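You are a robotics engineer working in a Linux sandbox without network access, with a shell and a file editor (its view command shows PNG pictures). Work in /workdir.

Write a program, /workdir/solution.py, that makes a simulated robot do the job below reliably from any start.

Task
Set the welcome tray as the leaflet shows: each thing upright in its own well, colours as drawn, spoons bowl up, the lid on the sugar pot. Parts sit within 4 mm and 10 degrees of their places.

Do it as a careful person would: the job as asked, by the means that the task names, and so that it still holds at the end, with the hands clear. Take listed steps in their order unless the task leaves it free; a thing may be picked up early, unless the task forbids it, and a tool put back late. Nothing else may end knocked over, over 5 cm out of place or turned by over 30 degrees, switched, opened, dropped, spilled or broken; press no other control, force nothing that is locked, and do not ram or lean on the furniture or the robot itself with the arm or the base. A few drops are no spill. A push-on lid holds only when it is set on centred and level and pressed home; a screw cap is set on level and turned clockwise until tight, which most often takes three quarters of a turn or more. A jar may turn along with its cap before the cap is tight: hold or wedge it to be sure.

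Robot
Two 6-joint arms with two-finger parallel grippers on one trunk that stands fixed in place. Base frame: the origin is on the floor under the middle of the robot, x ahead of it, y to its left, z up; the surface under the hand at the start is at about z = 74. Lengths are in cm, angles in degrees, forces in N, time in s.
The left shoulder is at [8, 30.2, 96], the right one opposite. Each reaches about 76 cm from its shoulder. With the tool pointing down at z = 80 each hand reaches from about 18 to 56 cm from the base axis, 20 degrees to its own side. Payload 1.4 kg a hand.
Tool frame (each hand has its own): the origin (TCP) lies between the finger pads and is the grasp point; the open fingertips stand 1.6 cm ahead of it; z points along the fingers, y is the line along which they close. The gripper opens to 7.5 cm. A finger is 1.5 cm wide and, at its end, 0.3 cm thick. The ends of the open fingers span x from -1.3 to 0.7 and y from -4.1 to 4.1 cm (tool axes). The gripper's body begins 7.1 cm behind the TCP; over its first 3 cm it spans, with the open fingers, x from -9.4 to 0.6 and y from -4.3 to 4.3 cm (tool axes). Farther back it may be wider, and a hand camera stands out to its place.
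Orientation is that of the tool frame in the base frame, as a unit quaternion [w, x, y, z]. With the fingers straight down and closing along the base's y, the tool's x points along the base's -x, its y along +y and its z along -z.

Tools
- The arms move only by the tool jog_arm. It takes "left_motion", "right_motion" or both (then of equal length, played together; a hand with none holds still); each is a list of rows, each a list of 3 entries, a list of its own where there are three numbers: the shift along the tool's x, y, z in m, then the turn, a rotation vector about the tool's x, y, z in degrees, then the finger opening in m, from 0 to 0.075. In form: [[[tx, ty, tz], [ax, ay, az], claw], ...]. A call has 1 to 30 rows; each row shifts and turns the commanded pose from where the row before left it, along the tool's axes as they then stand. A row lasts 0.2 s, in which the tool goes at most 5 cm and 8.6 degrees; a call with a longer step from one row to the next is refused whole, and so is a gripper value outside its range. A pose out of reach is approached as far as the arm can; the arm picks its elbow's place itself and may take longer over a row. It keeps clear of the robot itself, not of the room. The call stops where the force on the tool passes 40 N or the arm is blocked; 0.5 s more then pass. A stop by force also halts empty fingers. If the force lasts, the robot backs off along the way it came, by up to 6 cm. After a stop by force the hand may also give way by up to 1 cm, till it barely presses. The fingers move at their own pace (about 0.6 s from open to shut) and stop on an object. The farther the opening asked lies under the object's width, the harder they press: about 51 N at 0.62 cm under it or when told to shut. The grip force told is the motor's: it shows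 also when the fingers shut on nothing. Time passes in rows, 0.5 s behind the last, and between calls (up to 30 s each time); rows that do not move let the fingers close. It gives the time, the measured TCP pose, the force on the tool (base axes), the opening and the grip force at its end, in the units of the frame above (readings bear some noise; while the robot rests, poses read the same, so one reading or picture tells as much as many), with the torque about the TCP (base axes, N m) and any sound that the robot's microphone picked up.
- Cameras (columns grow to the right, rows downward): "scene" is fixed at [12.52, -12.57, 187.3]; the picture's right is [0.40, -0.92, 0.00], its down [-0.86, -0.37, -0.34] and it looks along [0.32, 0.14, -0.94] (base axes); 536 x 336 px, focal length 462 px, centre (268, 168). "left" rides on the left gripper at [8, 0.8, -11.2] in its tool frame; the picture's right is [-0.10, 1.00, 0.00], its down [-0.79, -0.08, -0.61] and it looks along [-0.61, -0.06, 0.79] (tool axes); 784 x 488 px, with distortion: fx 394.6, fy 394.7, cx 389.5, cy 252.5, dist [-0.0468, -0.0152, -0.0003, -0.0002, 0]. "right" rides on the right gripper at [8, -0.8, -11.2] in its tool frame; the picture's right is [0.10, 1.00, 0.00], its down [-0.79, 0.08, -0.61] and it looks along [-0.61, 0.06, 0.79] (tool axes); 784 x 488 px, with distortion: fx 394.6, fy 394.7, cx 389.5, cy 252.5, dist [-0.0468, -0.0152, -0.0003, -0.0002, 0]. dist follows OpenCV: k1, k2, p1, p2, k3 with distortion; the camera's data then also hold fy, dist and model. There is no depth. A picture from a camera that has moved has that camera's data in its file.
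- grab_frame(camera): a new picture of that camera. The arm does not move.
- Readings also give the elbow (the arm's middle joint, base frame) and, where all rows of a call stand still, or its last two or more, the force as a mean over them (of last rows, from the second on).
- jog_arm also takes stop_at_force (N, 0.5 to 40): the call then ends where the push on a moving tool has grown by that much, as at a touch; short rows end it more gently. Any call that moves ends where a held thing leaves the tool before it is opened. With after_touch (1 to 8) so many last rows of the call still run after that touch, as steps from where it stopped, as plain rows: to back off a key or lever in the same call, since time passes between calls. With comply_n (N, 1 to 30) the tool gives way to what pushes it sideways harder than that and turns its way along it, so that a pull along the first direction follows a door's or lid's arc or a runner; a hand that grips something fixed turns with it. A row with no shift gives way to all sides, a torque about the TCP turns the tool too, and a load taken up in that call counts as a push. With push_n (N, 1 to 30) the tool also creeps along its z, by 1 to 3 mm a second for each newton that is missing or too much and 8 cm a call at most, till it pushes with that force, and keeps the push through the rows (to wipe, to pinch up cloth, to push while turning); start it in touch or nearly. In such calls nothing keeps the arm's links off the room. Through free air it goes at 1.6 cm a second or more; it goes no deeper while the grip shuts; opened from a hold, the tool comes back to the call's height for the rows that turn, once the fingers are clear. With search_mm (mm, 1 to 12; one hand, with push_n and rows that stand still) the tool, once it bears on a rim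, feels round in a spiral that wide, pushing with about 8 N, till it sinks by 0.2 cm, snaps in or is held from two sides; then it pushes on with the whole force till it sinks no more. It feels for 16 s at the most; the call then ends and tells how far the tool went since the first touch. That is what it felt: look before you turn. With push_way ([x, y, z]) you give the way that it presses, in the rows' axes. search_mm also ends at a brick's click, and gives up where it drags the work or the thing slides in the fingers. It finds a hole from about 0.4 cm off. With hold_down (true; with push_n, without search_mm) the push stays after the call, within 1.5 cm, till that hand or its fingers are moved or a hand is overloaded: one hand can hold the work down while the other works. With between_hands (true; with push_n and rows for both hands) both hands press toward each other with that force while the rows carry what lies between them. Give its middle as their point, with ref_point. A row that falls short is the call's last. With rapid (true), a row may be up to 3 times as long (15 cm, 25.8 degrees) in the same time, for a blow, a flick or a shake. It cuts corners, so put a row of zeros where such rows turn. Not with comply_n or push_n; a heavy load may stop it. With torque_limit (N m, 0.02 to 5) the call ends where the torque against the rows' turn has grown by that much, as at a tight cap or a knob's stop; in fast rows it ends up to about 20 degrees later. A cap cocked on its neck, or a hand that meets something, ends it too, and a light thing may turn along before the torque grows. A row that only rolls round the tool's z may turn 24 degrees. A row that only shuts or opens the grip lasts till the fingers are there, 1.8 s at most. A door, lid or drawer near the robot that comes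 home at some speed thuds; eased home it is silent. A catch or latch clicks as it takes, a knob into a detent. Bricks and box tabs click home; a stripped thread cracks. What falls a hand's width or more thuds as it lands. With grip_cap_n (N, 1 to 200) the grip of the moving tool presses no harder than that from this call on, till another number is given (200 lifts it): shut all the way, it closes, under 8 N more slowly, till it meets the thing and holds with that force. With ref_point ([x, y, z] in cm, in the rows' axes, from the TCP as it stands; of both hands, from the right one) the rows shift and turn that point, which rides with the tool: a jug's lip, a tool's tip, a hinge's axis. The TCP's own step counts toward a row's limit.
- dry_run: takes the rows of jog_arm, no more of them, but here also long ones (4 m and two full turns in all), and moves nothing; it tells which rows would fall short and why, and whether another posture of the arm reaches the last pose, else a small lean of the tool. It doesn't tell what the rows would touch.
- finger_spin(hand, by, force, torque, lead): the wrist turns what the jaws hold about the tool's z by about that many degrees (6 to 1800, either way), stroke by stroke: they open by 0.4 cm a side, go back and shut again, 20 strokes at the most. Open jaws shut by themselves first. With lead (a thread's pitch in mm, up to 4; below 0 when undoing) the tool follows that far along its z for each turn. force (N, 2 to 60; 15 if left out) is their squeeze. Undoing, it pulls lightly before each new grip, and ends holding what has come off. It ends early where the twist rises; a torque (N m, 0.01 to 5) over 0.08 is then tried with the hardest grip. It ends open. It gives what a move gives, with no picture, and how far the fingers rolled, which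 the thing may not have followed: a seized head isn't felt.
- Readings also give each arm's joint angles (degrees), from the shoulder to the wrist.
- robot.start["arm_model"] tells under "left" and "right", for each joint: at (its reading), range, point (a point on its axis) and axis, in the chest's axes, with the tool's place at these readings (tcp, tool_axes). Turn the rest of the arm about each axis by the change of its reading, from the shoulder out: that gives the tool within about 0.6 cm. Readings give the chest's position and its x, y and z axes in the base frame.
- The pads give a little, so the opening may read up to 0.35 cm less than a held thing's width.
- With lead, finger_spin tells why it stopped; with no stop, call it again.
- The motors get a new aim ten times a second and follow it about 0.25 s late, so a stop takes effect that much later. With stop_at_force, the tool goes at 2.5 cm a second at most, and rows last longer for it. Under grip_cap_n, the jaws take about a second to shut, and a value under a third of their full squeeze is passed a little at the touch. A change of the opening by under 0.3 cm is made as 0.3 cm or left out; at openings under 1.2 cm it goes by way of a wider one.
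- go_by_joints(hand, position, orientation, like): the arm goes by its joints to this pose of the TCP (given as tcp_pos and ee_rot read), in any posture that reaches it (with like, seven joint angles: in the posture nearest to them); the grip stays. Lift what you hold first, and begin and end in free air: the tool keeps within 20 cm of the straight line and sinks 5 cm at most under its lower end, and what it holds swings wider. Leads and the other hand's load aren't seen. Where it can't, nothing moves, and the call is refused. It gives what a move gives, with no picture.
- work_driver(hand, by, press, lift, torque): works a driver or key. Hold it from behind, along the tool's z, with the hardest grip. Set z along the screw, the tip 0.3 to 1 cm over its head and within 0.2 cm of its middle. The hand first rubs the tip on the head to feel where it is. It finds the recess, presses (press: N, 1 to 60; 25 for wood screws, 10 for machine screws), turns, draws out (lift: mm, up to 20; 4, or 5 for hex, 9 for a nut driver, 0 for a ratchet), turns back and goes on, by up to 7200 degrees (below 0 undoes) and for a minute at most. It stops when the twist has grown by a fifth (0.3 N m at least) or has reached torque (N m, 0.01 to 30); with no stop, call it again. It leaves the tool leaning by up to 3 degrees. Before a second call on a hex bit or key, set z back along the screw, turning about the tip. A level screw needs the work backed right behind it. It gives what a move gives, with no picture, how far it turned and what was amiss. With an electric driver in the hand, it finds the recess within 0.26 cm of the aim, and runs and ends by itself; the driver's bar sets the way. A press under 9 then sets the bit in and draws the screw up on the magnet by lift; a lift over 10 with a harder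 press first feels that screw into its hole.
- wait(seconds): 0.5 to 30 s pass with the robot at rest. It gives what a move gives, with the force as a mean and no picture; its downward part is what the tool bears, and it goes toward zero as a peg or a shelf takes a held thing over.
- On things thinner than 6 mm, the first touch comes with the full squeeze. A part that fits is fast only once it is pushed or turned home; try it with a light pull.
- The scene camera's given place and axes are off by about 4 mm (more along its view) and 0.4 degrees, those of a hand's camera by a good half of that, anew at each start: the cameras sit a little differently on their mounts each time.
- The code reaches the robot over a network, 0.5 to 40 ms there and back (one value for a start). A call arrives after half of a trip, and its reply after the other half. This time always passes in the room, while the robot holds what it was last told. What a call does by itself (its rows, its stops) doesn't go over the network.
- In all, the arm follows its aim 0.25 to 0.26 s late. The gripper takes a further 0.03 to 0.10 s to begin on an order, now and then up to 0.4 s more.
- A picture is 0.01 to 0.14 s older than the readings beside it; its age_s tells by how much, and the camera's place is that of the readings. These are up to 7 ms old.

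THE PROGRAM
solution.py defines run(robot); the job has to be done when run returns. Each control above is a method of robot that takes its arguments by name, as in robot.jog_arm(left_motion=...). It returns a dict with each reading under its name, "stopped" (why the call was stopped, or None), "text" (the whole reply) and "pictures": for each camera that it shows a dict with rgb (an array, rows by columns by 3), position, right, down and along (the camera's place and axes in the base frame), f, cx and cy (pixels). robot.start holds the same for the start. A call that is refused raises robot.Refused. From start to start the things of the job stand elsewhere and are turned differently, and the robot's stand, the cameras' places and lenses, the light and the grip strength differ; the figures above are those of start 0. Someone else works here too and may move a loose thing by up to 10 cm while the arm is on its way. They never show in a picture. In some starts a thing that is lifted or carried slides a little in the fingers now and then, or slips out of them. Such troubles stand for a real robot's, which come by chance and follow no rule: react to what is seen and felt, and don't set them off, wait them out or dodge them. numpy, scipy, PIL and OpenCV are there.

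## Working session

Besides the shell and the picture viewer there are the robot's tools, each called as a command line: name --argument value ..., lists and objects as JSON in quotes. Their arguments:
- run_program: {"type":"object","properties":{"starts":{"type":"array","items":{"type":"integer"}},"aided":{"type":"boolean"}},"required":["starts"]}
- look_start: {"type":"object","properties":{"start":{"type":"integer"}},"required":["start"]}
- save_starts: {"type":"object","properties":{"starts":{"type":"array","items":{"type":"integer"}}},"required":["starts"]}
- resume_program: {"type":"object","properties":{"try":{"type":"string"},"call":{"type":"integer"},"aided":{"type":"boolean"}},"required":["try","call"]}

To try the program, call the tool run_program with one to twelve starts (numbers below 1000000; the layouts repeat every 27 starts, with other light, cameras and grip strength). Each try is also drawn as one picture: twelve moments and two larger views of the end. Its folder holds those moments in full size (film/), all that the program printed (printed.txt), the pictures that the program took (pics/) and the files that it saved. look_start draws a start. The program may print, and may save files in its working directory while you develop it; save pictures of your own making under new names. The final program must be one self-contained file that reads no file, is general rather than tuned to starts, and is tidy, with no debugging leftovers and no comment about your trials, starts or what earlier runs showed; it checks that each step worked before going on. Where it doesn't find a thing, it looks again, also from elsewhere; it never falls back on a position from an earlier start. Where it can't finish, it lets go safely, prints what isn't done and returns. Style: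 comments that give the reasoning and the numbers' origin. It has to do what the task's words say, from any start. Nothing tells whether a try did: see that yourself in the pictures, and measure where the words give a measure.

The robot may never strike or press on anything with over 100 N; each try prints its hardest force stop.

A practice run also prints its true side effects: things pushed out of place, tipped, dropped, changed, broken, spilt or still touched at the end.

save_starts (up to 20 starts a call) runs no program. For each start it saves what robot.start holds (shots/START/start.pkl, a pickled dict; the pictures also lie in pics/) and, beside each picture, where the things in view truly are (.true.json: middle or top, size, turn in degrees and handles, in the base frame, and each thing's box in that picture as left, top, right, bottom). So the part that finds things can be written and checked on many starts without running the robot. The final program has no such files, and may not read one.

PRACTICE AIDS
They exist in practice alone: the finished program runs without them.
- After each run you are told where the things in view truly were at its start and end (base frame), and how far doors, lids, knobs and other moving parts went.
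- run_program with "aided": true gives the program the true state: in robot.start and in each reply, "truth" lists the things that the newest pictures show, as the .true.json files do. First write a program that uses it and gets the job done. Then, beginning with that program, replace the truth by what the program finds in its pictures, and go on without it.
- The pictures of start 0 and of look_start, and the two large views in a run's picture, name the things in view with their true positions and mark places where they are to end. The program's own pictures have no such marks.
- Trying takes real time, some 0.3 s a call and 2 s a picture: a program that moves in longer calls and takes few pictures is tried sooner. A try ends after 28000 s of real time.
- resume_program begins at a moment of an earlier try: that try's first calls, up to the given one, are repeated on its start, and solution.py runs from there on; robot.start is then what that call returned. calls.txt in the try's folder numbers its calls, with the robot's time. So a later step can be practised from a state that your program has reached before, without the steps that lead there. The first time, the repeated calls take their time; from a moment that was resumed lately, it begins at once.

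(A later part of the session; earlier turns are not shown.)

```bash
cd /workdir; wc -l src/*.py; ls dev; ls -d 0* tries/* runs/* 2>/dev/null | tail -20
```

```text
   197 src/10_geometry.py
   179 src/20_world.py
    80 src/22_colours.py
   102 src/25_kinds.py
   245 src/30_camera.py
   366 src/40_things.py
   400 src/50_arm.py
   230 src/55_plan.py
   695 src/60_job.py
  2494 total
__pycache__
an1.py
an2.py
an3.py
an4.py
an5.py
an6.py
an7.py
at.py
b2.py
ba.pkl
ba.py
build.py
c1.py
c2.py
c3.py
c4.py
c5.py
c6.py
cache.py
cam0.py
cc.sh
cr.py
cr2.py
crops.py
cs.py
d1.py
dj.py
e1.py
e2.py
e3.py
ed.py
f1.py
f2.py
few.py
gm.py
gr.py
jb.py
jt.py
kin0.py
l1.py
l2.py
l3.py
l4.py
ld.py
lr.py
mk.py
mk2.py
ms.py
mt.py
offl.py
old_survey.py
ortho.py
ov.py
ovx.py
pl.py
prog.py
r_servo.py
r_survey.py
rec.py
res.sh
rp.py
rr.py
s1.py
sm.py
spy.py
st.py
sv.py
t1.py
t2.py
t3.py
t4.py
t5.py
tch.py
tr.py
tx.py
vz.py
xa.py
xc.py
xg.py
xk.py
xr.py
runs/026_start8
runs/027_start8
runs/028_start8
runs/029_start8
runs/030_start8
runs/031_start8
runs/032_start8
runs/033_start0
runs/033_start12
runs/033_start14
runs/033_start26
runs/034_start15
runs/034_start17
runs/034_start18
runs/034_start7
runs/035_start12
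runs/035_start17
runs/035_start24
runs/035_start7
runs/036_start17
```

```bash
cd /workdir; sed -n 1,620p src/60_job.py
```

```text
# ------------------------------------------------------------------------------------- the job

PRESS = 0.5             # how far the aim leads when setting down: about 2.5 N


class Job:
    def __init__(self, robot):
        self.robot, self.rng = robot, np.random.default_rng(0)
        self.base = shift(-48, 12)          # the middle of where the tray may stand, till it is found
        self.arms = [Arm(robot, name, self.base) for name in ("right", "left")]
        self.arms[0].other, self.arms[1].other = self.arms[::-1]
        self.things = []
        self.last_seen = None               # where a thing went missing, till it has been looked for

    # ---- what is known

    @property
    def missing(self):
        names = [sort_of(step) for step in STEPS]
        for thing in self.things:
            names.remove(thing.name)
        return names

    @property
    def undone(self):
        return [step for step in STEPS if not self.placed(step)]

    def placed(self, step):
        """The thing that fulfils a step.  A cup's well is round, so its handle needs a check of its own."""
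        return next((t for t in self.things if t.seat == step and (t.name != "cup" or angle_between(t.pose[:3, 0], -X) < 9)), None)

    def at_rest(self, *without):
        return [t for t in self.things if t not in without and all(t is not arm.load for arm in self.arms)]

    def blockers(self, *without):
        platform = (block(*PLATFORM[:2], (80, PLATFORM[2])), self.base, 0.5)
        return FIXED + [platform] + [b for thing in self.at_rest(*without) for b in thing.blockers()]

    def room(self, *without, blind=False):
        """What the hands must keep clear of.  `blind` allows for the tallest thing at any spot."""
        prisms = [prism(*PLATFORM[:2], PLATFORM[2] + 1.5, self.base), prism(*MAT, MAT_Z), prism(*TRAY, TRAY_Z),
                  prism(*RACK, RACK_Z), prism(*CLOTHS)]
        prisms += [p for thing in self.at_rest(*without) for p in thing.prisms()]
        return Obstacles(prisms + [prism(*TABLE, 87.0)] * blind)

    def lose(self, thing):
        self.things.remove(thing)
        self.last_seen = thing.centre

    # ---- travelling

    def go(self, arm, joints, room):
        path = route(arm, arm.joints, joints, room, arm.balls())
        if path is None or not arm.allows(path):
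            return False
        arm.follow(path)
        return True

    def park(self, arm):
        """Off to the arm's own side, out of the other's way and of the pictures; if the other bars the way, it goes first."""
        for mover, column in itertools.product((arm, arm.other, arm), ([50, 27, 27, 80, 0, 0], [60, 32, 30, 70, 0, 0])):
            if not (arm.parked or mover.parked):
                joints = from_column(column) * (SIDE[mover.name], 1, 1, 1, 1, 1)
                mover.parked = self.go(mover, joints, self.room(blind=bool(self.missing)))
        if not arm.parked:
            raise Trouble(f"the {arm.name} arm finds no way to its side")

    # ---- looking

    def perches(self, arm, count):
        """Random postures high over everything, and the camera's poses in them."""
        column = self.rng.uniform([-85, 14, 14, 55, -40, -112], [35, 51, 36, 120, 40, 112], (4 * count, 6))
        joints = from_column(column * (SIDE[arm.name], 1, 1, 1, 1, 1))
        joints = joints[arm.slack(joints) > 3]
        joints = joints[self.room(blind=True).clearance(arm.pose_at(joints), hand_balls(FULLY_OPEN)[::3]) > 1.9][:count]
        return joints, arm.pose_at(joints) @ arm.mount

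    def outlooks(self, arm, points):
        """Postures to look from, their cameras' places, and how well each shows each point."""
        joints, cameras = self.perches(arm, 1200)
        rays = points - cameras[:, None, :3, 3]
        free = arm.lens.free_mask(arm.mount, FULLY_OPEN, margin=22)
        quality = lookup(free, arm.lens.project(rays @ cameras[:, :3, :3])).astype(float)
        # Far and flat views count for less, and those over the platform's edge for nothing.
        quality *= np.minimum(36 / np.linalg.norm(rays, axis=-1), 1) ** 2 * np.clip((62 - angle_between(rays, -Z)) / 22, 0, 1)
        crossing = apply(inv(self.base), points + rays / rays[..., 2:] * (PLATFORM[2] - points[:, 2:]))
        return joints, cameras[:, :3, 3], quality * (crossing[..., 0] > PLATFORM[0][1] + 1)

    def perch(self, arm, joints, merit):
        """Goes to the posture of most merit that can be reached; gives its number, or None."""
        arm.opening = FULLY_OPEN
        return next((k for k in np.argsort(-merit)[:40] if merit[k] > 0 and self.go(arm, joints[k], self.room(blind=True))), None)

    def look_from(self, arm, joints, merit):
        k = self.perch(arm, joints, merit)
        if k is None:
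            raise Trouble(f"the {arm.name} arm finds no way to look")
        return k, arm.look(self.blockers())

    def calibrate(self, arm):
        """Views of the whole tray from very different postures bring out the joints' errors."""
        joints, _, quality = self.outlooks(arm, grid(np.arange(-10.0, 11, 2.5), np.arange(-17.5, 18, 2.5), [TRAY_Z]))
        shows, views = quality.mean(1), []
        apart = np.full(len(joints), 150.0)
        while arm.calibration.sightings < 4:
            if len(views) == 12:
                raise Trouble(f"the {arm.name} camera does not make out the tray")
            k, view = self.look_from(arm, joints, shows ** 2 * apart)
            apart = np.minimum(apart, np.linalg.norm((joints - joints[k]) * (1, 1, 1, 1, 1.5, 0.5), axis=1))
            views.append(view)
        return views

    def cover(self, arm, points, need, most):
        """Looks till each point has been seen as often as `need` says, which it counts down."""
        joints, eyes, quality = self.outlooks(arm, points)
        views = []
        while len(views) < most:
            gain = np.minimum(quality, need).sum(1)
            if gain.max() < 0.012 * len(points):
                break
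            self.park(arm.other)
            k, view = self.look_from(arm, joints, gain / (1 + abs(joints - arm.joints).max(1) / 400))
            need -= np.minimum(quality[k], need)
            quality *= np.clip(np.linalg.norm(eyes - eyes[k], axis=1) / 12, 0, 1)[:, None]
            views.append(view)
        return views

    def watch(self, centre, radius, most):
        """Views of a round part of the table from several sides; the nearer arm takes the first ones."""
        points = grid(*[np.arange(low, high, 2.5) for low, high in TABLE], [TRAY_Z])
        distance = np.linalg.norm(points[:, :2] - centre[:2], axis=1)
        points = points[distance < distance.min() + radius]
        need, views = np.full(len(points), 2.5), []
        for arm in sorted(self.arms, key=lambda a: np.linalg.norm(a.calibration.foot[:2, 3] - centre[:2])):
            if need.mean() > 0.6:
                views += self.cover(arm, points, need, most)
        return views

    def locate_tray(self):
        """Finds the tray in the scene camera's picture; if need be with the arms out of the way."""
        picture = self.robot.start["pictures"]["scene"]
        for _ in range(3):
            base = find_tray(picture)
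            if base is not None:
                self.base = base
                for arm in self.arms:
                    arm.calibration = Calibration(base @ arm.foot_in_base)
                return
            for arm in self.arms:
                self.park(arm)
            picture = self.robot.grab_frame(camera="scene")["pictures"]["scene"]
        raise Trouble("the tray is not in sight")

    def survey(self):
        """Calibrates both arms and finds all the things."""
        points = grid(*[np.arange(low, high, 3) for low, high in TABLE], [TRAY_Z])
        points = points[~inside(points, TRAY, -1) & (points[:, 0] < MAT[0][1] + 1)]
        views = []
        for arm in self.arms:
            self.park(arm.other)
            own = points[points[:, 1] * SIDE[arm.name] > -3]
            new = self.calibrate(arm) + self.cover(arm, own, np.full(len(own), 2.0), 9)
            arm.find_fingers(new)
            for view in new:
                arm.realign(view, self.blockers())
            views += new
        self.things = [Thing(sort_of(slot), SEATS[slot][0], slot) for slot in SLOTS]
        for thing in self.at_rest():
            self.confirm(thing, views)
        self.things += find_things(self.missing, views, self.things, self.rng)
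        if self.missing:
            self.search()

    def search(self):
        """Looks for the missing things: round the spot where one went missing, then everywhere."""
        areas = [(self.last_seen, 15, 4)] * (self.last_seen is not None) + [(np.zeros(2), 100, 9)]
        views = []
        for area in areas:
            views += self.watch(*area)
            for thing in self.at_rest():
                if not thing.seat:
                    self.confirm(thing, views)
            self.things += find_things(self.missing, views, self.things, self.rng)
            self.last_seen = None
            if not self.missing:
                return

    def confirm(self, thing, views):
        """Measures a thing anew.  True if it is there, False if it is gone, None if the views can't tell."""
        # The lid hides most of the pot, and vouches for it.
        if thing.seat == "pot" and self.placed("lid"):
            return None
        under = self.placed("pot") if thing.seat == "lid" else None
        others = [b for other in self.at_rest(thing, under) if np.linalg.norm(other.centre - thing.centre) < 25 for b in other.blockers()]
        views = best_views([view.without(others) for view in views], thing.centre, 0.7 * thing.kind.size, 4)
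        if not views:
            return None
        blockers = self.blockers(thing)
        seen = reconsider(examine(thing.name, thing.pose, views, blockers, 0.7, known=True), views, blockers)
        # Glossy things mirror their surroundings, so a good outline is enough; a fair one needs the colours too.
        if seen.share + max(seen.colour, seen.colour / 4) > 0.6 and seen.share > 0.3:
            thing.pose, thing.seat = seen.pose, seen.seat
            return True
        if seen.share + seen.colour < (0.1 if thing.seat else 0.35) and seen.shown > 0.3 * thing.kind.size ** 2:
            self.lose(thing)
            return False
        return None

    def review(self, thing, views):
        """Whether a thing is seen where the hand is going; raises Trouble if it or a neighbour is gone."""
        near = [other for other in self.at_rest(thing) if not other.seat and np.linalg.norm(other.centre - thing.centre) < 12]
        found = {other: self.confirm(other, views) for other in [thing] + near}
        for other, there in found.items():
            if there is False:
                raise Trouble(f"the {other.name} is not where it was")
        return found[thing]

    def call_witness(self, arm):
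        """Brings the other arm's camera to where it sees the held thing from a second side, if it can.

        The hand's own camera rides with the thing, so it tells little about its distance and its swivel.
        """
        other = arm.other
        other.opening = FULLY_OPEN
        points = apply(arm.tool @ arm.hold, arm.load.kind.points[:30])
        centre = points.mean(0)
        joints, cameras = self.perches(other, 6000)
        free = other.lens.free_mask(other.mount, FULLY_OPEN, margin=15)

        def framed(spots):
            return lookup(free, other.lens.project((spots - cameras[:, None, :3, 3]) @ cameras[:, :3, :3])).mean(1)

        # The thing has to be in the picture now and once it is down, and so should be some landmarks.
        rays = centre - cameras[:, :3, 3]
        parallax = np.linalg.norm(np.cross(unit(rays), unit(centre - (arm.tool @ arm.mount)[:3, 3])), axis=1)
        area = np.maximum(-unit(rays) @ (arm.tool @ arm.hold)[:3, :3] @ arm.load.kind.areas.T, 0).sum(1)
        merit = (framed(np.r_[points, points - 3.5 * Z]) ** 8 * np.clip(framed(LANDMARKS[::20, :3]), 0.05, 0.3) * area
                 * (parallax / np.maximum(np.linalg.norm(rays, axis=1), 25)) ** 2)
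        merit[np.argsort(-merit)[500:]] = 0
        # The working arm needs room to rise, too.
        work = np.array([arm.raised(arm.joints, height) for height in (-4, 0, 4, 8)])
        busy, likely = np.vstack([arm.bulk(q) for q in work[1::2]]), np.nonzero(merit)[0]
        blockers = arm.fingers() + [b for b in self.blockers() if b[2] > 0.2 or np.linalg.norm(b[1][:2, 3] - centre[:2]) < 14]
        for k, gap in zip(likely, other.apart(joints[likely], work)):
            eye = cameras[k, :3, 3]
            hidden = (np.linalg.norm(np.cross(busy[:, None, :3] - eye, unit(points - eye)), axis=-1) < busy[:, 3:]).any(0)
            for solid, pose, grow in blockers if gap > 3 else ():
                hidden |= solid.hides(pose, eye, points, grow)
            merit[k] *= (gap > 3) * max(0.8 - hidden.mean(), 0) ** 2
        self.perch(other, joints, merit)

    def look_on(self):
        """Views by the arms that are at work."""
        return [arm.look(self.blockers()) for arm in self.arms if not arm.parked]

    def view_load(self, arm):
        """Views in which the fingers are not masked out, and all that may hide the thing between them."""
        views = [view.without([]) for view in self.look_on()]
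        for view in views:
            view.free = view.with_fingers
        return views, self.blockers() + arm.fingers() + arm.other.fingers()

    def check_load(self, arm):
        """Looks, and measures how the thing lies between the fingers; gives whether it has slid."""
        views, blockers = self.view_load(arm)
        thing, tool, before = arm.load, arm.tool, arm.hold
        axes = np.kron(np.eye(2), tool[:3, :3])

        def fit(hold, slide, swivel):
            """The pads fix the thing across them; it may slide between them and swivel about their axis."""
            carry = lever(apply(tool @ hold, thing.kind.middle) - apply(tool, PAD)) @ axes
            doubt = carry @ spread((slide, 0.05, slide), (1, swivel, 1)) @ carry.T
            pose, _, share = fit_outline(thing.kind, tool @ hold, doubt, views, blockers, 0.5)
            return share, inv(tool) @ pose

        # The outline is easily mistaken for an edge inside it: that of a bright top, or the card's printed border.
        sideways, upward, inertia = ((0, -0.4, 0.4), (0, -0.4, 0.4, -0.8), 0) if thing.name == "card" else ([0], (0, 0.4, -0.4), 0.15)
        moves = grid([0], sideways, upward)
        fits = [fit(before @ shift(*move), *((0.2, 3) if len(views) > 1 else (0.04, 0.5))) for move in moves]
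        thing.share, hold = max(fits, key=lambda result: result[0] + inertia * (result is fits[0]))
        if thing.share < 0.8:
            x, z, swivel = grid(np.arange(-1.5, 1.6, 0.5), np.arange(-1.5, 1.6, 0.5), np.arange(-42, 43, 7)).T
            holds = shift(PAD[0] + x, 0, PAD[2] + z) @ turn(Y, swivel) @ shift(*-PAD) @ before
< truncated lines 286-314 >
...ool(t.seat))[:5]
            for group in [[other] for other in near] + [near]:
                if np.isfinite(Plan(thing, [goal], step, self.arms, self.room(thing, *group), tried).cost):
                    yield from (self.clearing(other, thing, tried) for other in group)

    def clearing(self, other, thing, tried):
        """A plan that stands another thing well away from one that it hinders."""
        spots = [pose for pose in resting_places(other, self.room()) if pose[2, 2] > 0.9 and np.linalg.norm(pose[:3, 3] - thing.centre) > 13]
        return Plan(other, spots[:40], None, self.arms, self.room(other), tried)

    def first_move(self, plan):
        """The rows of the plan's best first move whose ends the arm is really allowed to reach, if any."""
        for _ in range(25):
            if not np.isfinite(plan.cost):
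                break
            take, leave = plan.first_move()
            arm = self.arms[take["arm"]]
            self.park(arm.other)
            for row in (take, leave):
                over = arm.raised(row["joints"], 6)
                path = route(arm, arm.joints, over, plan.room, hand_balls(plan.grips["span"][take["grip"]] + TAKE))
                if path is None or not arm.allows(np.vstack([path, np.linspace(over, row["joints"], 4)])):
                    plan.forbid(row)
                    break
            else:
                return take, leave
        return None

    def widest(self, tool, thing, least):
        """An opening for the fingers round a thing: up to 1 cm more than the least, where there is room."""
        openings = np.minimum(least + np.array([0, 0.35, 0.7, 1.0]), FULLY_OPEN)
        gaps = self.room(thing).clearance(np.array([tool] * 4), hand_balls(openings))
        return openings[gaps >= np.minimum((openings - least) / 2 + 0.4, gaps[0])].max()

    def approach(self, arm, thing, pose, grip):
        """Brings the open hand over a thing, measuring it on the way; gives the tool's pose for the grip."""
        tool, before = pose @ grip["tool"], thing.pose
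        arm.opening = self.widest(tool, thing, grip["span"] + TAKE)
        clear = headroom(tool, thing, 0.9)
        # The first look is from above the tallest thing, in case one has been moved here.
        views = []
        for height in (max(MAT_Z + 9 - tool[2, 3], clear) + 3, clear):
            if not self.go(arm, arm.raised(arm.solve(tool), height), self.room()):
                raise Trouble(f"no way to the {thing.name}")
            views.append(arm.look(self.blockers()))
            # The card is seen edge-on from here; its slot tells more than the picture.
            if thing.name == "card" and thing.seat:
                continue
            seen = self.review(thing, views)
            tool = thing.pose @ inv(before) @ pose @ grip["tool"]
            gap = self.room(thing).clearance(tool[None], hand_balls(grip["span"] + TAKE))[0]
            if arm.slack(arm.solve(tool)) < 0 or gap < 0.02 or np.linalg.norm(between(before, thing.pose)[3:]) > 15:
                raise Trouble(f"the {thing.name} needs another grip")
            if not (seen or thing.seat or thing.doubted or height > clear):
                thing.doubted = True
                self.confirm(thing, self.watch(thing.centre, 6, 3))
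                raise Trouble(f"the {thing.name} had to be looked at from elsewhere")
        return tool

    def pick(self, arm, thing, tool, grip):
        """Grips a thing and lifts it off."""
        up, clear = way_up(tool), headroom(tool, thing, 0.6)
        arm.opening = self.widest(tool, thing, grip["span"] + TAKE)
        for height in (clear, min(clear - 0.3, 0.8), 0):
            arm.glide(shift(*height * up) @ tool)
        for allowed in (0.12, 0.25, 0.4):
            if np.linalg.norm(between(tool, arm.tool)[:3]) > allowed:
                arm.glide(tool)
        if np.linalg.norm(between(tool, arm.tool)[:3]) > 0.6:
            self.lose(thing)
            raise Trouble(f"the fingers met something at the {thing.name}")
        gripping = arm.tool
        arm.shut(SQUEEZE * {"spoon": 2, "card": 0.45}.get(thing.name, 1))
        # The pads give by up to 0.35 cm; a card that stands askew between them keeps them apart.
        if not max(grip["width"] - 0.6, 0.04) < arm.width < grip["width"] + (0.9 if thing.name == "card" else 0.35):
            self.lose(thing)
            raise Trouble(f"the fingers shut at {arm.width:.1f} cm on the {thing.name}")
        # The fingers have centred the thing and squared it with their pads; the hand sinks a little while they shut.
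        planned = inv(grip["tool"])
        found = inv(gripping if thing.name == "card" else arm.tool) @ tool @ planned
        arm.hold = nudge(planned, between(planned, found) * (1, 0, 1, 0, 1, 0))
        arm.load, arm.gripped, thing.seat, thing.doubted = thing, grip["width"], None, False
        if thing.name == "card":
            self.draw_out(arm)
        else:
            arm.glide(shift(z=3) @ arm.tool, touching=True)

    @staticmethod
    def draw_out(arm):
        """Lifts the lightly gripped card out of its slot.

        Slanting fingers wring the card's top toward the robot, which jams it like a drawer; so the
        wrist leans outward, by no more than it takes for the card to come a little.  Between these
        pulls the card leans as far as the slot lets it.  Thus it is in line with the pads before it
        is free, and doesn't snap out of them.
        """
        joints, start, pull = arm.joints, arm.tool, 0.5

        def haul(by, tilt):
            tool = arm.pose_at(arm.raised(joints, (to_column(arm.joints) - to_column(joints))[2] + by))
            arm.glide(swung(tool, tilt - tilt_of(tool)), touching=True)

        while arm.tool[2, 3] < start[2, 3] + 2.2:
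            if pull > 3:
                arm.open(1.2)
                arm.glide(start, touching=True)
                raise Trouble("the card is stuck in its slot")
            if arm.width > 0.22:
                haul(0.3, tilt_of(arm.tool) - 2)
            settled = arm.tool
            for lead in np.arange(0, 11, 1.5):
                haul(pull, tilt_of(settled) + lead)
                if arm.tool[2, 3] > settled[2, 3] + 0.15:
                    break
            else:
                pull += 0.3
        arm.shut(2 * SQUEEZE)

    def set_down(self, arm, target, depth):
        """Lowers the held thing to a pose that lies `depth` below a rim.

        True if it got there, False if it doesn't go in, None if it has slid in the fingers.
        """
        def off():
            return (arm.tool @ arm.hold)[:3, 3] - target[:3, 3]

        def bring(height, touching=False):
            arm.glide(shift(z=height) @ target @ inv(arm.hold), 0.6, touching)

        def sink():
            """Goes down till the thing stalls, most gently at the rim and the floor; true if at the floor."""
            for _ in range(8):
                height = off()[2]
                bring(height - PRESS * (1 if min(height, abs(height - depth)) < 0.5 else 2), touching=True)
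                if off()[2] > height - 0.15:
                    break
            return off()[2] < (depth / 2 if depth else 0.9)

        for attempt in range(5):
            if self.check_load(arm):
                return None
            for height in (1, 0.5, 0.25) if depth else (1,):
                bring(depth + height)
            bring(depth - PRESS, touching=True)
            down = sink()
            if depth and not down:
                arm.stir(0.35 + 0.05 * attempt)
                down = sink()
            if down and not depth:
                return True
            if down:
                self.check_load(arm)
                if np.linalg.norm(np.maximum(off(), (-np.inf, -np.inf, 0))) < 0.45 and angle_between((arm.tool @ arm.hold)[:3, 2], Z) < 8:
                    return True
            arm.glide(shift(z=depth + 1.8 - off()[2]) @ arm.tool, touching=True)
        return False

    def slot_in(self, arm, seat, tilt):
        """Brings the card into a slot, where the tool has that tilt in the end; answers as set_down does.

        The card leans with the tool, and one corner of its foot is the lowest.  That corner is
        pushed across the slot like a chisel, so that it digs in, and then along to the slot's end.
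        The fingers open to a fork and push the card's top upright; it sinks by its own weight.
        """
        (home, depth), card, side = SEATS[seat], arm.load, SIDE[arm.name]
        corner = np.array([-0.1, 4.5 * side, 0])
        end = apply(home, corner * Y) + depth * Z
        # Leaning by three quarters of the tilt, the card needs no more reach than upright.
        attitude = turn(X, -6 * side) @ turn(Y, -0.75 * tilt) @ shift(*-corner)

        def bring(across, along, height, swing=0.0, touching=True):
            arm.glide(swung(shift(*end + (across, along * side, height)) @ attitude @ inv(arm.hold), swing), 0.3, touching)

        def off():
            return (apply(arm.tool @ arm.hold, corner) - end) * (1, side, 1)

        def press(across, along):
            """Presses the corner down till it stalls; gives its height."""
            for _ in range(4):
                height = off()[2]
                bring(across, along, min(height, 0) - 0.6)
                if off()[2] > height - 0.2:
                    break
            return off()[2]

        def catch():
            """Lands the corner behind the slot and drags it across; true once it is in and at the slot's end."""
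            for height in (0.8, 0.4):
                bring(0.35, -0.4, height, touching=False)
            top, start = press(0.35, -0.4), off()[0]
            # The wrist is so soft that the corner slides only when the hand has gone well ahead.
            for ahead in np.arange(-0.4, 2.3, 0.2):
                bring(start - ahead, -0.4, top - 0.2, swing=-3)
                if press(min(off()[0], start), -0.4) < top - 0.17 or off()[0] < -0.5:
                    break
            # Pressed down, the corner is wedged; it slides along only once it has been eased up.
            for ease in (0.15, 0.25, 0.35):
                across, _, height = off()
                for lift in (0, ease):
                    bring(across, 1.2, height + lift)
                if off()[1] > 0.7 or press(across, 0.3) > top - 0.17:
                    break
                self.check_load(arm)
                if abs(off()[0] + 0.1) > 0.27:
                    break
                if off()[1] > -0.2:
                    return True
            return False

        for attempt in range(8):
            bring(0.35, -0.4, 1.5, touching=False)
            if self.check_load(arm):
                return None
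            if not catch():
                arm.glide(shift(z=1.5 - off()[2]) @ arm.tool, touching=True)
                continue
            arm.relax()
            # The fingers go a little deeper over the card, however far it has slid out of them.
            arm.hold = arm.hold @ shift(z=apply(inv(arm.hold), FINGER[0, 0] * Z)[2] - CARD_PINCH + 1.1)
            arm.open(1.2)
            arm.glide(shift(z=0.3) @ askew(seat, 0.875 * tilt, 0.375 * tilt) @ inv(arm.hold), 0.5)
            # If it doesn't sink, 3.4 cm of the card stand askew between the fingers.
            arm.open(max(0.6 + 3.4 * np.tan(np.radians(tilt)), 1.5))
            for lean, height in ((0, 0.2), (-4, 0.1), (0, 0)):
                arm.glide(shift(z=height) @ askew(seat, tilt, lean) @ inv(arm.hold), 0.5)
            card.pose, card.seat = home, seat
            views, blockers = self.view_load(arm)
            seen = examine("card", home, views, blockers, 0.9)
            if seen.seat and seen.share > 0.6:
                arm.hold = inv(arm.tool) @ seen.pose
                return True
            arm.shut(0.45 * SQUEEZE)
            arm.gripped, card.seat = 0.2, None
            self.draw_out(arm)
        return False

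    def release(self, arm, least):
        """Opens the fingers and takes them up off the thing."""
        thing = arm.load
        thing.pose = arm.tool @ arm.hold
        arm.relax()
        arm.open(self.widest(arm.tool, thing, least))
        arm.load = None
        tool = arm.tool
        clear = headroom(tool, thing, 1.5)
        arm.glide(shift(*min(clear, 3) * way_up(tool)) @ tool)
        arm.rise(max(clear - 3, 0) + 2)

    def deliver(self, arm, plan, opening):
        """Sets the held thing down at the best place that takes it."""
        thing, failed = arm.load, set()
        for attempt in range(10):
            try:
                self.park(arm.other)
                targets = [t for t in plan.targets(arm, opening, self.room()) if t[2] not in failed]
                for target, joints, place in targets[:30]:
                    seat = plan.seats.get(place)
                    depth = SEATS[seat][1] if seat else 0
                    if self.go(arm, arm.raised(joints, depth + 2), self.room()):
                        break
                else:
                    failed.update(t[2] for t in targets[:30])
                    continue
                try_to(self.call_witness, arm)
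                if thing.name == "card" and seat:
                    arrived = self.slot_in(arm, seat, angle_between(target[:3, 2], Z))
                else:
                    arrived = self.set_down(arm, target, depth)
            except Trouble as trouble:
                if not arm.gripped:
                    raise
                print(trouble)
                arm.rise(3)
                arrived = False
            if arrived:
                thing.seat = seat
                self.release(arm, opening)
                self.confirm(thing, self.look_on())
                self.park(arm.other)
                return
            if arrived is False:
                print(f"the {thing.name} does not go down there")
                # A flat thing that is laid down can't be picked up again, so it is rather tried anew.
                if thing.kind.stands or attempt % 3 == 2:
                    failed.add(place)
        raise Trouble(f"no way to set the {thing.name} down")

    def recover(self):
        """Brings the hands up and empty; what they still hold is first lowered till it rests on something."""
        upper, lower = sorted(self.arms, key=lambda arm: (bool(arm.load), -arm.tool[2, 3]))
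        for action, arm in ((self.withdraw, upper), (self.park, upper), (self.ground, lower), (self.withdraw, lower)):
            try_to(action, arm)

    def ground(self, arm):
        for _ in range(30 if arm.load and arm.gripped else 0):
            height = arm.tool[2, 3]
            arm.glide(shift(z=-1) @ arm.tool, touching=True)
            if arm.tool[2, 3] > height - 0.3:
                break

    def withdraw(self, arm):
        if arm.load:
            arm.load.pose = arm.tool @ arm.hold
            self.lose(arm.load)
            arm.load = None
        if arm.opening == 0:
            arm.open(arm.width + 1.2)
```

```bash
cd /workdir; sed -n 284,316p src/60_job.py; echo ......; sed -n 620,700p src/60_job.py
```

```text
            x, z, swivel = grid(np.arange(-1.5, 1.6, 0.5), np.arange(-1.5, 1.6, 0.5), np.arange(-42, 43, 7)).T
            holds = shift(PAD[0] + x, 0, PAD[2] + z) @ turn(Y, swivel) @ shift(*-PAD) @ before
            likeliest = holds[np.argsort(-support(thing.kind, tool @ holds, views, 200)[0])[:4]]
            # A capsule may also have been mistaken end for end.
            flipped = [end_for_end(thing.kind, before)] * ("capsule" in thing.name)
            share, slid = max((fit(start, 0.4, 6) for start in [before, *likeliest, *flipped]), key=lambda result: result[0])
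            if share > max(thing.share + 0.3 / len(views), 0.5):
                thing.share, hold = share, slid
        if thing.share > 0.3:
            arm.hold = hold
        thing.pose = tool @ arm.hold
        change = between(shift(*-PAD) @ before, shift(*-PAD) @ arm.hold)
        return np.linalg.norm(change[:3]) > 0.7 or np.linalg.norm(change[3:]) > 6

    # ---- handling

    def plans(self, step, tried):
        """Plans for a step, the cheapest first; after them plans that clear a neighbour out of the way."""
        goal = SEATS[step][0].copy()
        if step == "lid":
            goal[:2, 3] = (goal[:2, 3] + self.placed("pot").pose[:2, 3]) / 2
        things = [t for t in self.things if t.name == sort_of(step) and not (t.seat in STEPS and t.seat != step)]
        in_the_well = [t for t in self.at_rest(self.placed("pot")) if np.linalg.norm(t.centre[:2] - goal[:2, 3]) < 3 and t.seat in (None, step)]
        if any(t in things for t in in_the_well):
            things = [t for t in things if t in in_the_well]
        elif in_the_well:
            yield self.clearing(in_the_well[0], in_the_well[0], tried)
        yield from sorted((Plan(t, [goal], step, self.arms, self.room(t), tried) for t in things), key=lambda plan: plan.cost)
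        for thing in things:
            near = sorted((t for t in self.at_rest(thing) if t.kind.stands and np.linalg.norm(t.centre - thing.centre) < 14),
                          key=lambda t: np.linalg.norm(t.centre - thing.centre) + 6 * bool(t.seat))[:5]
            for group in [[other] for other in near] + [near]:
                if np.isfinite(Plan(thing, [goal], step, self.arms, self.room(thing, *group), tried).cost):
......
            arm.open(arm.width + 1.2)
        if arm.tool[2, 3] < 89:
            arm.rise(90 - arm.tool[2, 3])

    def advance(self, step, tried):
        """Makes one move toward a step; False if there is none to be made."""
        for plan in self.plans(step, tried):
            rows = self.first_move(plan)
            if rows:
                arm, grip = self.arms[rows[0]["arm"]], plan.grips[rows[0]["grip"]]
                try:
                    tool = self.approach(arm, plan.thing, plan.poses[rows[0]["pose"]], grip)
                finally:
                    tried.append(rows[0])
                tried.append(rows[1])
                self.pick(arm, plan.thing, tool, grip)
                self.deliver(arm, plan, grip["span"] + RELEASE)
                return True
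        return False

    def fulfil(self, step):
        """Works on a step till it is done, for twelve moves at most."""
        tried, searches = [], 0
        for _ in range(12):
            try:
                if self.last_seen is not None:
                    self.search()
                if self.placed(step):
                    return
                if not self.advance(step, tried):
                    print(f"{step}: nothing found that can be moved there")
                    if searches == 2:
                        return
                    searches += 1
                    # What seems out of reach may be mismeasured or mistaken.
                    for thing in [t for t in self.things if t.name == sort_of(step) and not t.seat]:
                        self.lose(thing)
                    self.search()
            except Trouble as trouble:
                print(f"{step}: {trouble}")
                self.recover()

    def work(self):
        self.locate_tray()
        self.survey()
        for _ in range(3):
            for step in STEPS:
                if step != "lid" or self.placed("pot"):
                    self.fulfil(step)
            views = self.watch(np.zeros(2), 17, 4)
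            for thing in self.at_rest():
                self.confirm(thing, views)
            if not self.undone:
                return


def headroom(tool, thing, gap):
    """How far the tool has to rise for its fingertips to clear a thing's top by a gap."""
    return apply(thing.pose, thing.kind.hull.corners)[:, 2].max() + gap - apply(tool, FINGER[0, 0] * Z)[2]


def try_to(action, *arguments):
    """Does something whose failure must not keep the rest from being done."""
    try:
        action(*arguments)
    except Trouble as trouble:
        print(trouble)


def run(robot):
    job = Job(robot)
    try_to(job.work)
    job.recover()
    for arm in job.arms:
        try_to(job.park, arm)
    print("Not done: " + ", ".join(job.undone) if job.undone else "The tray is set.")
```

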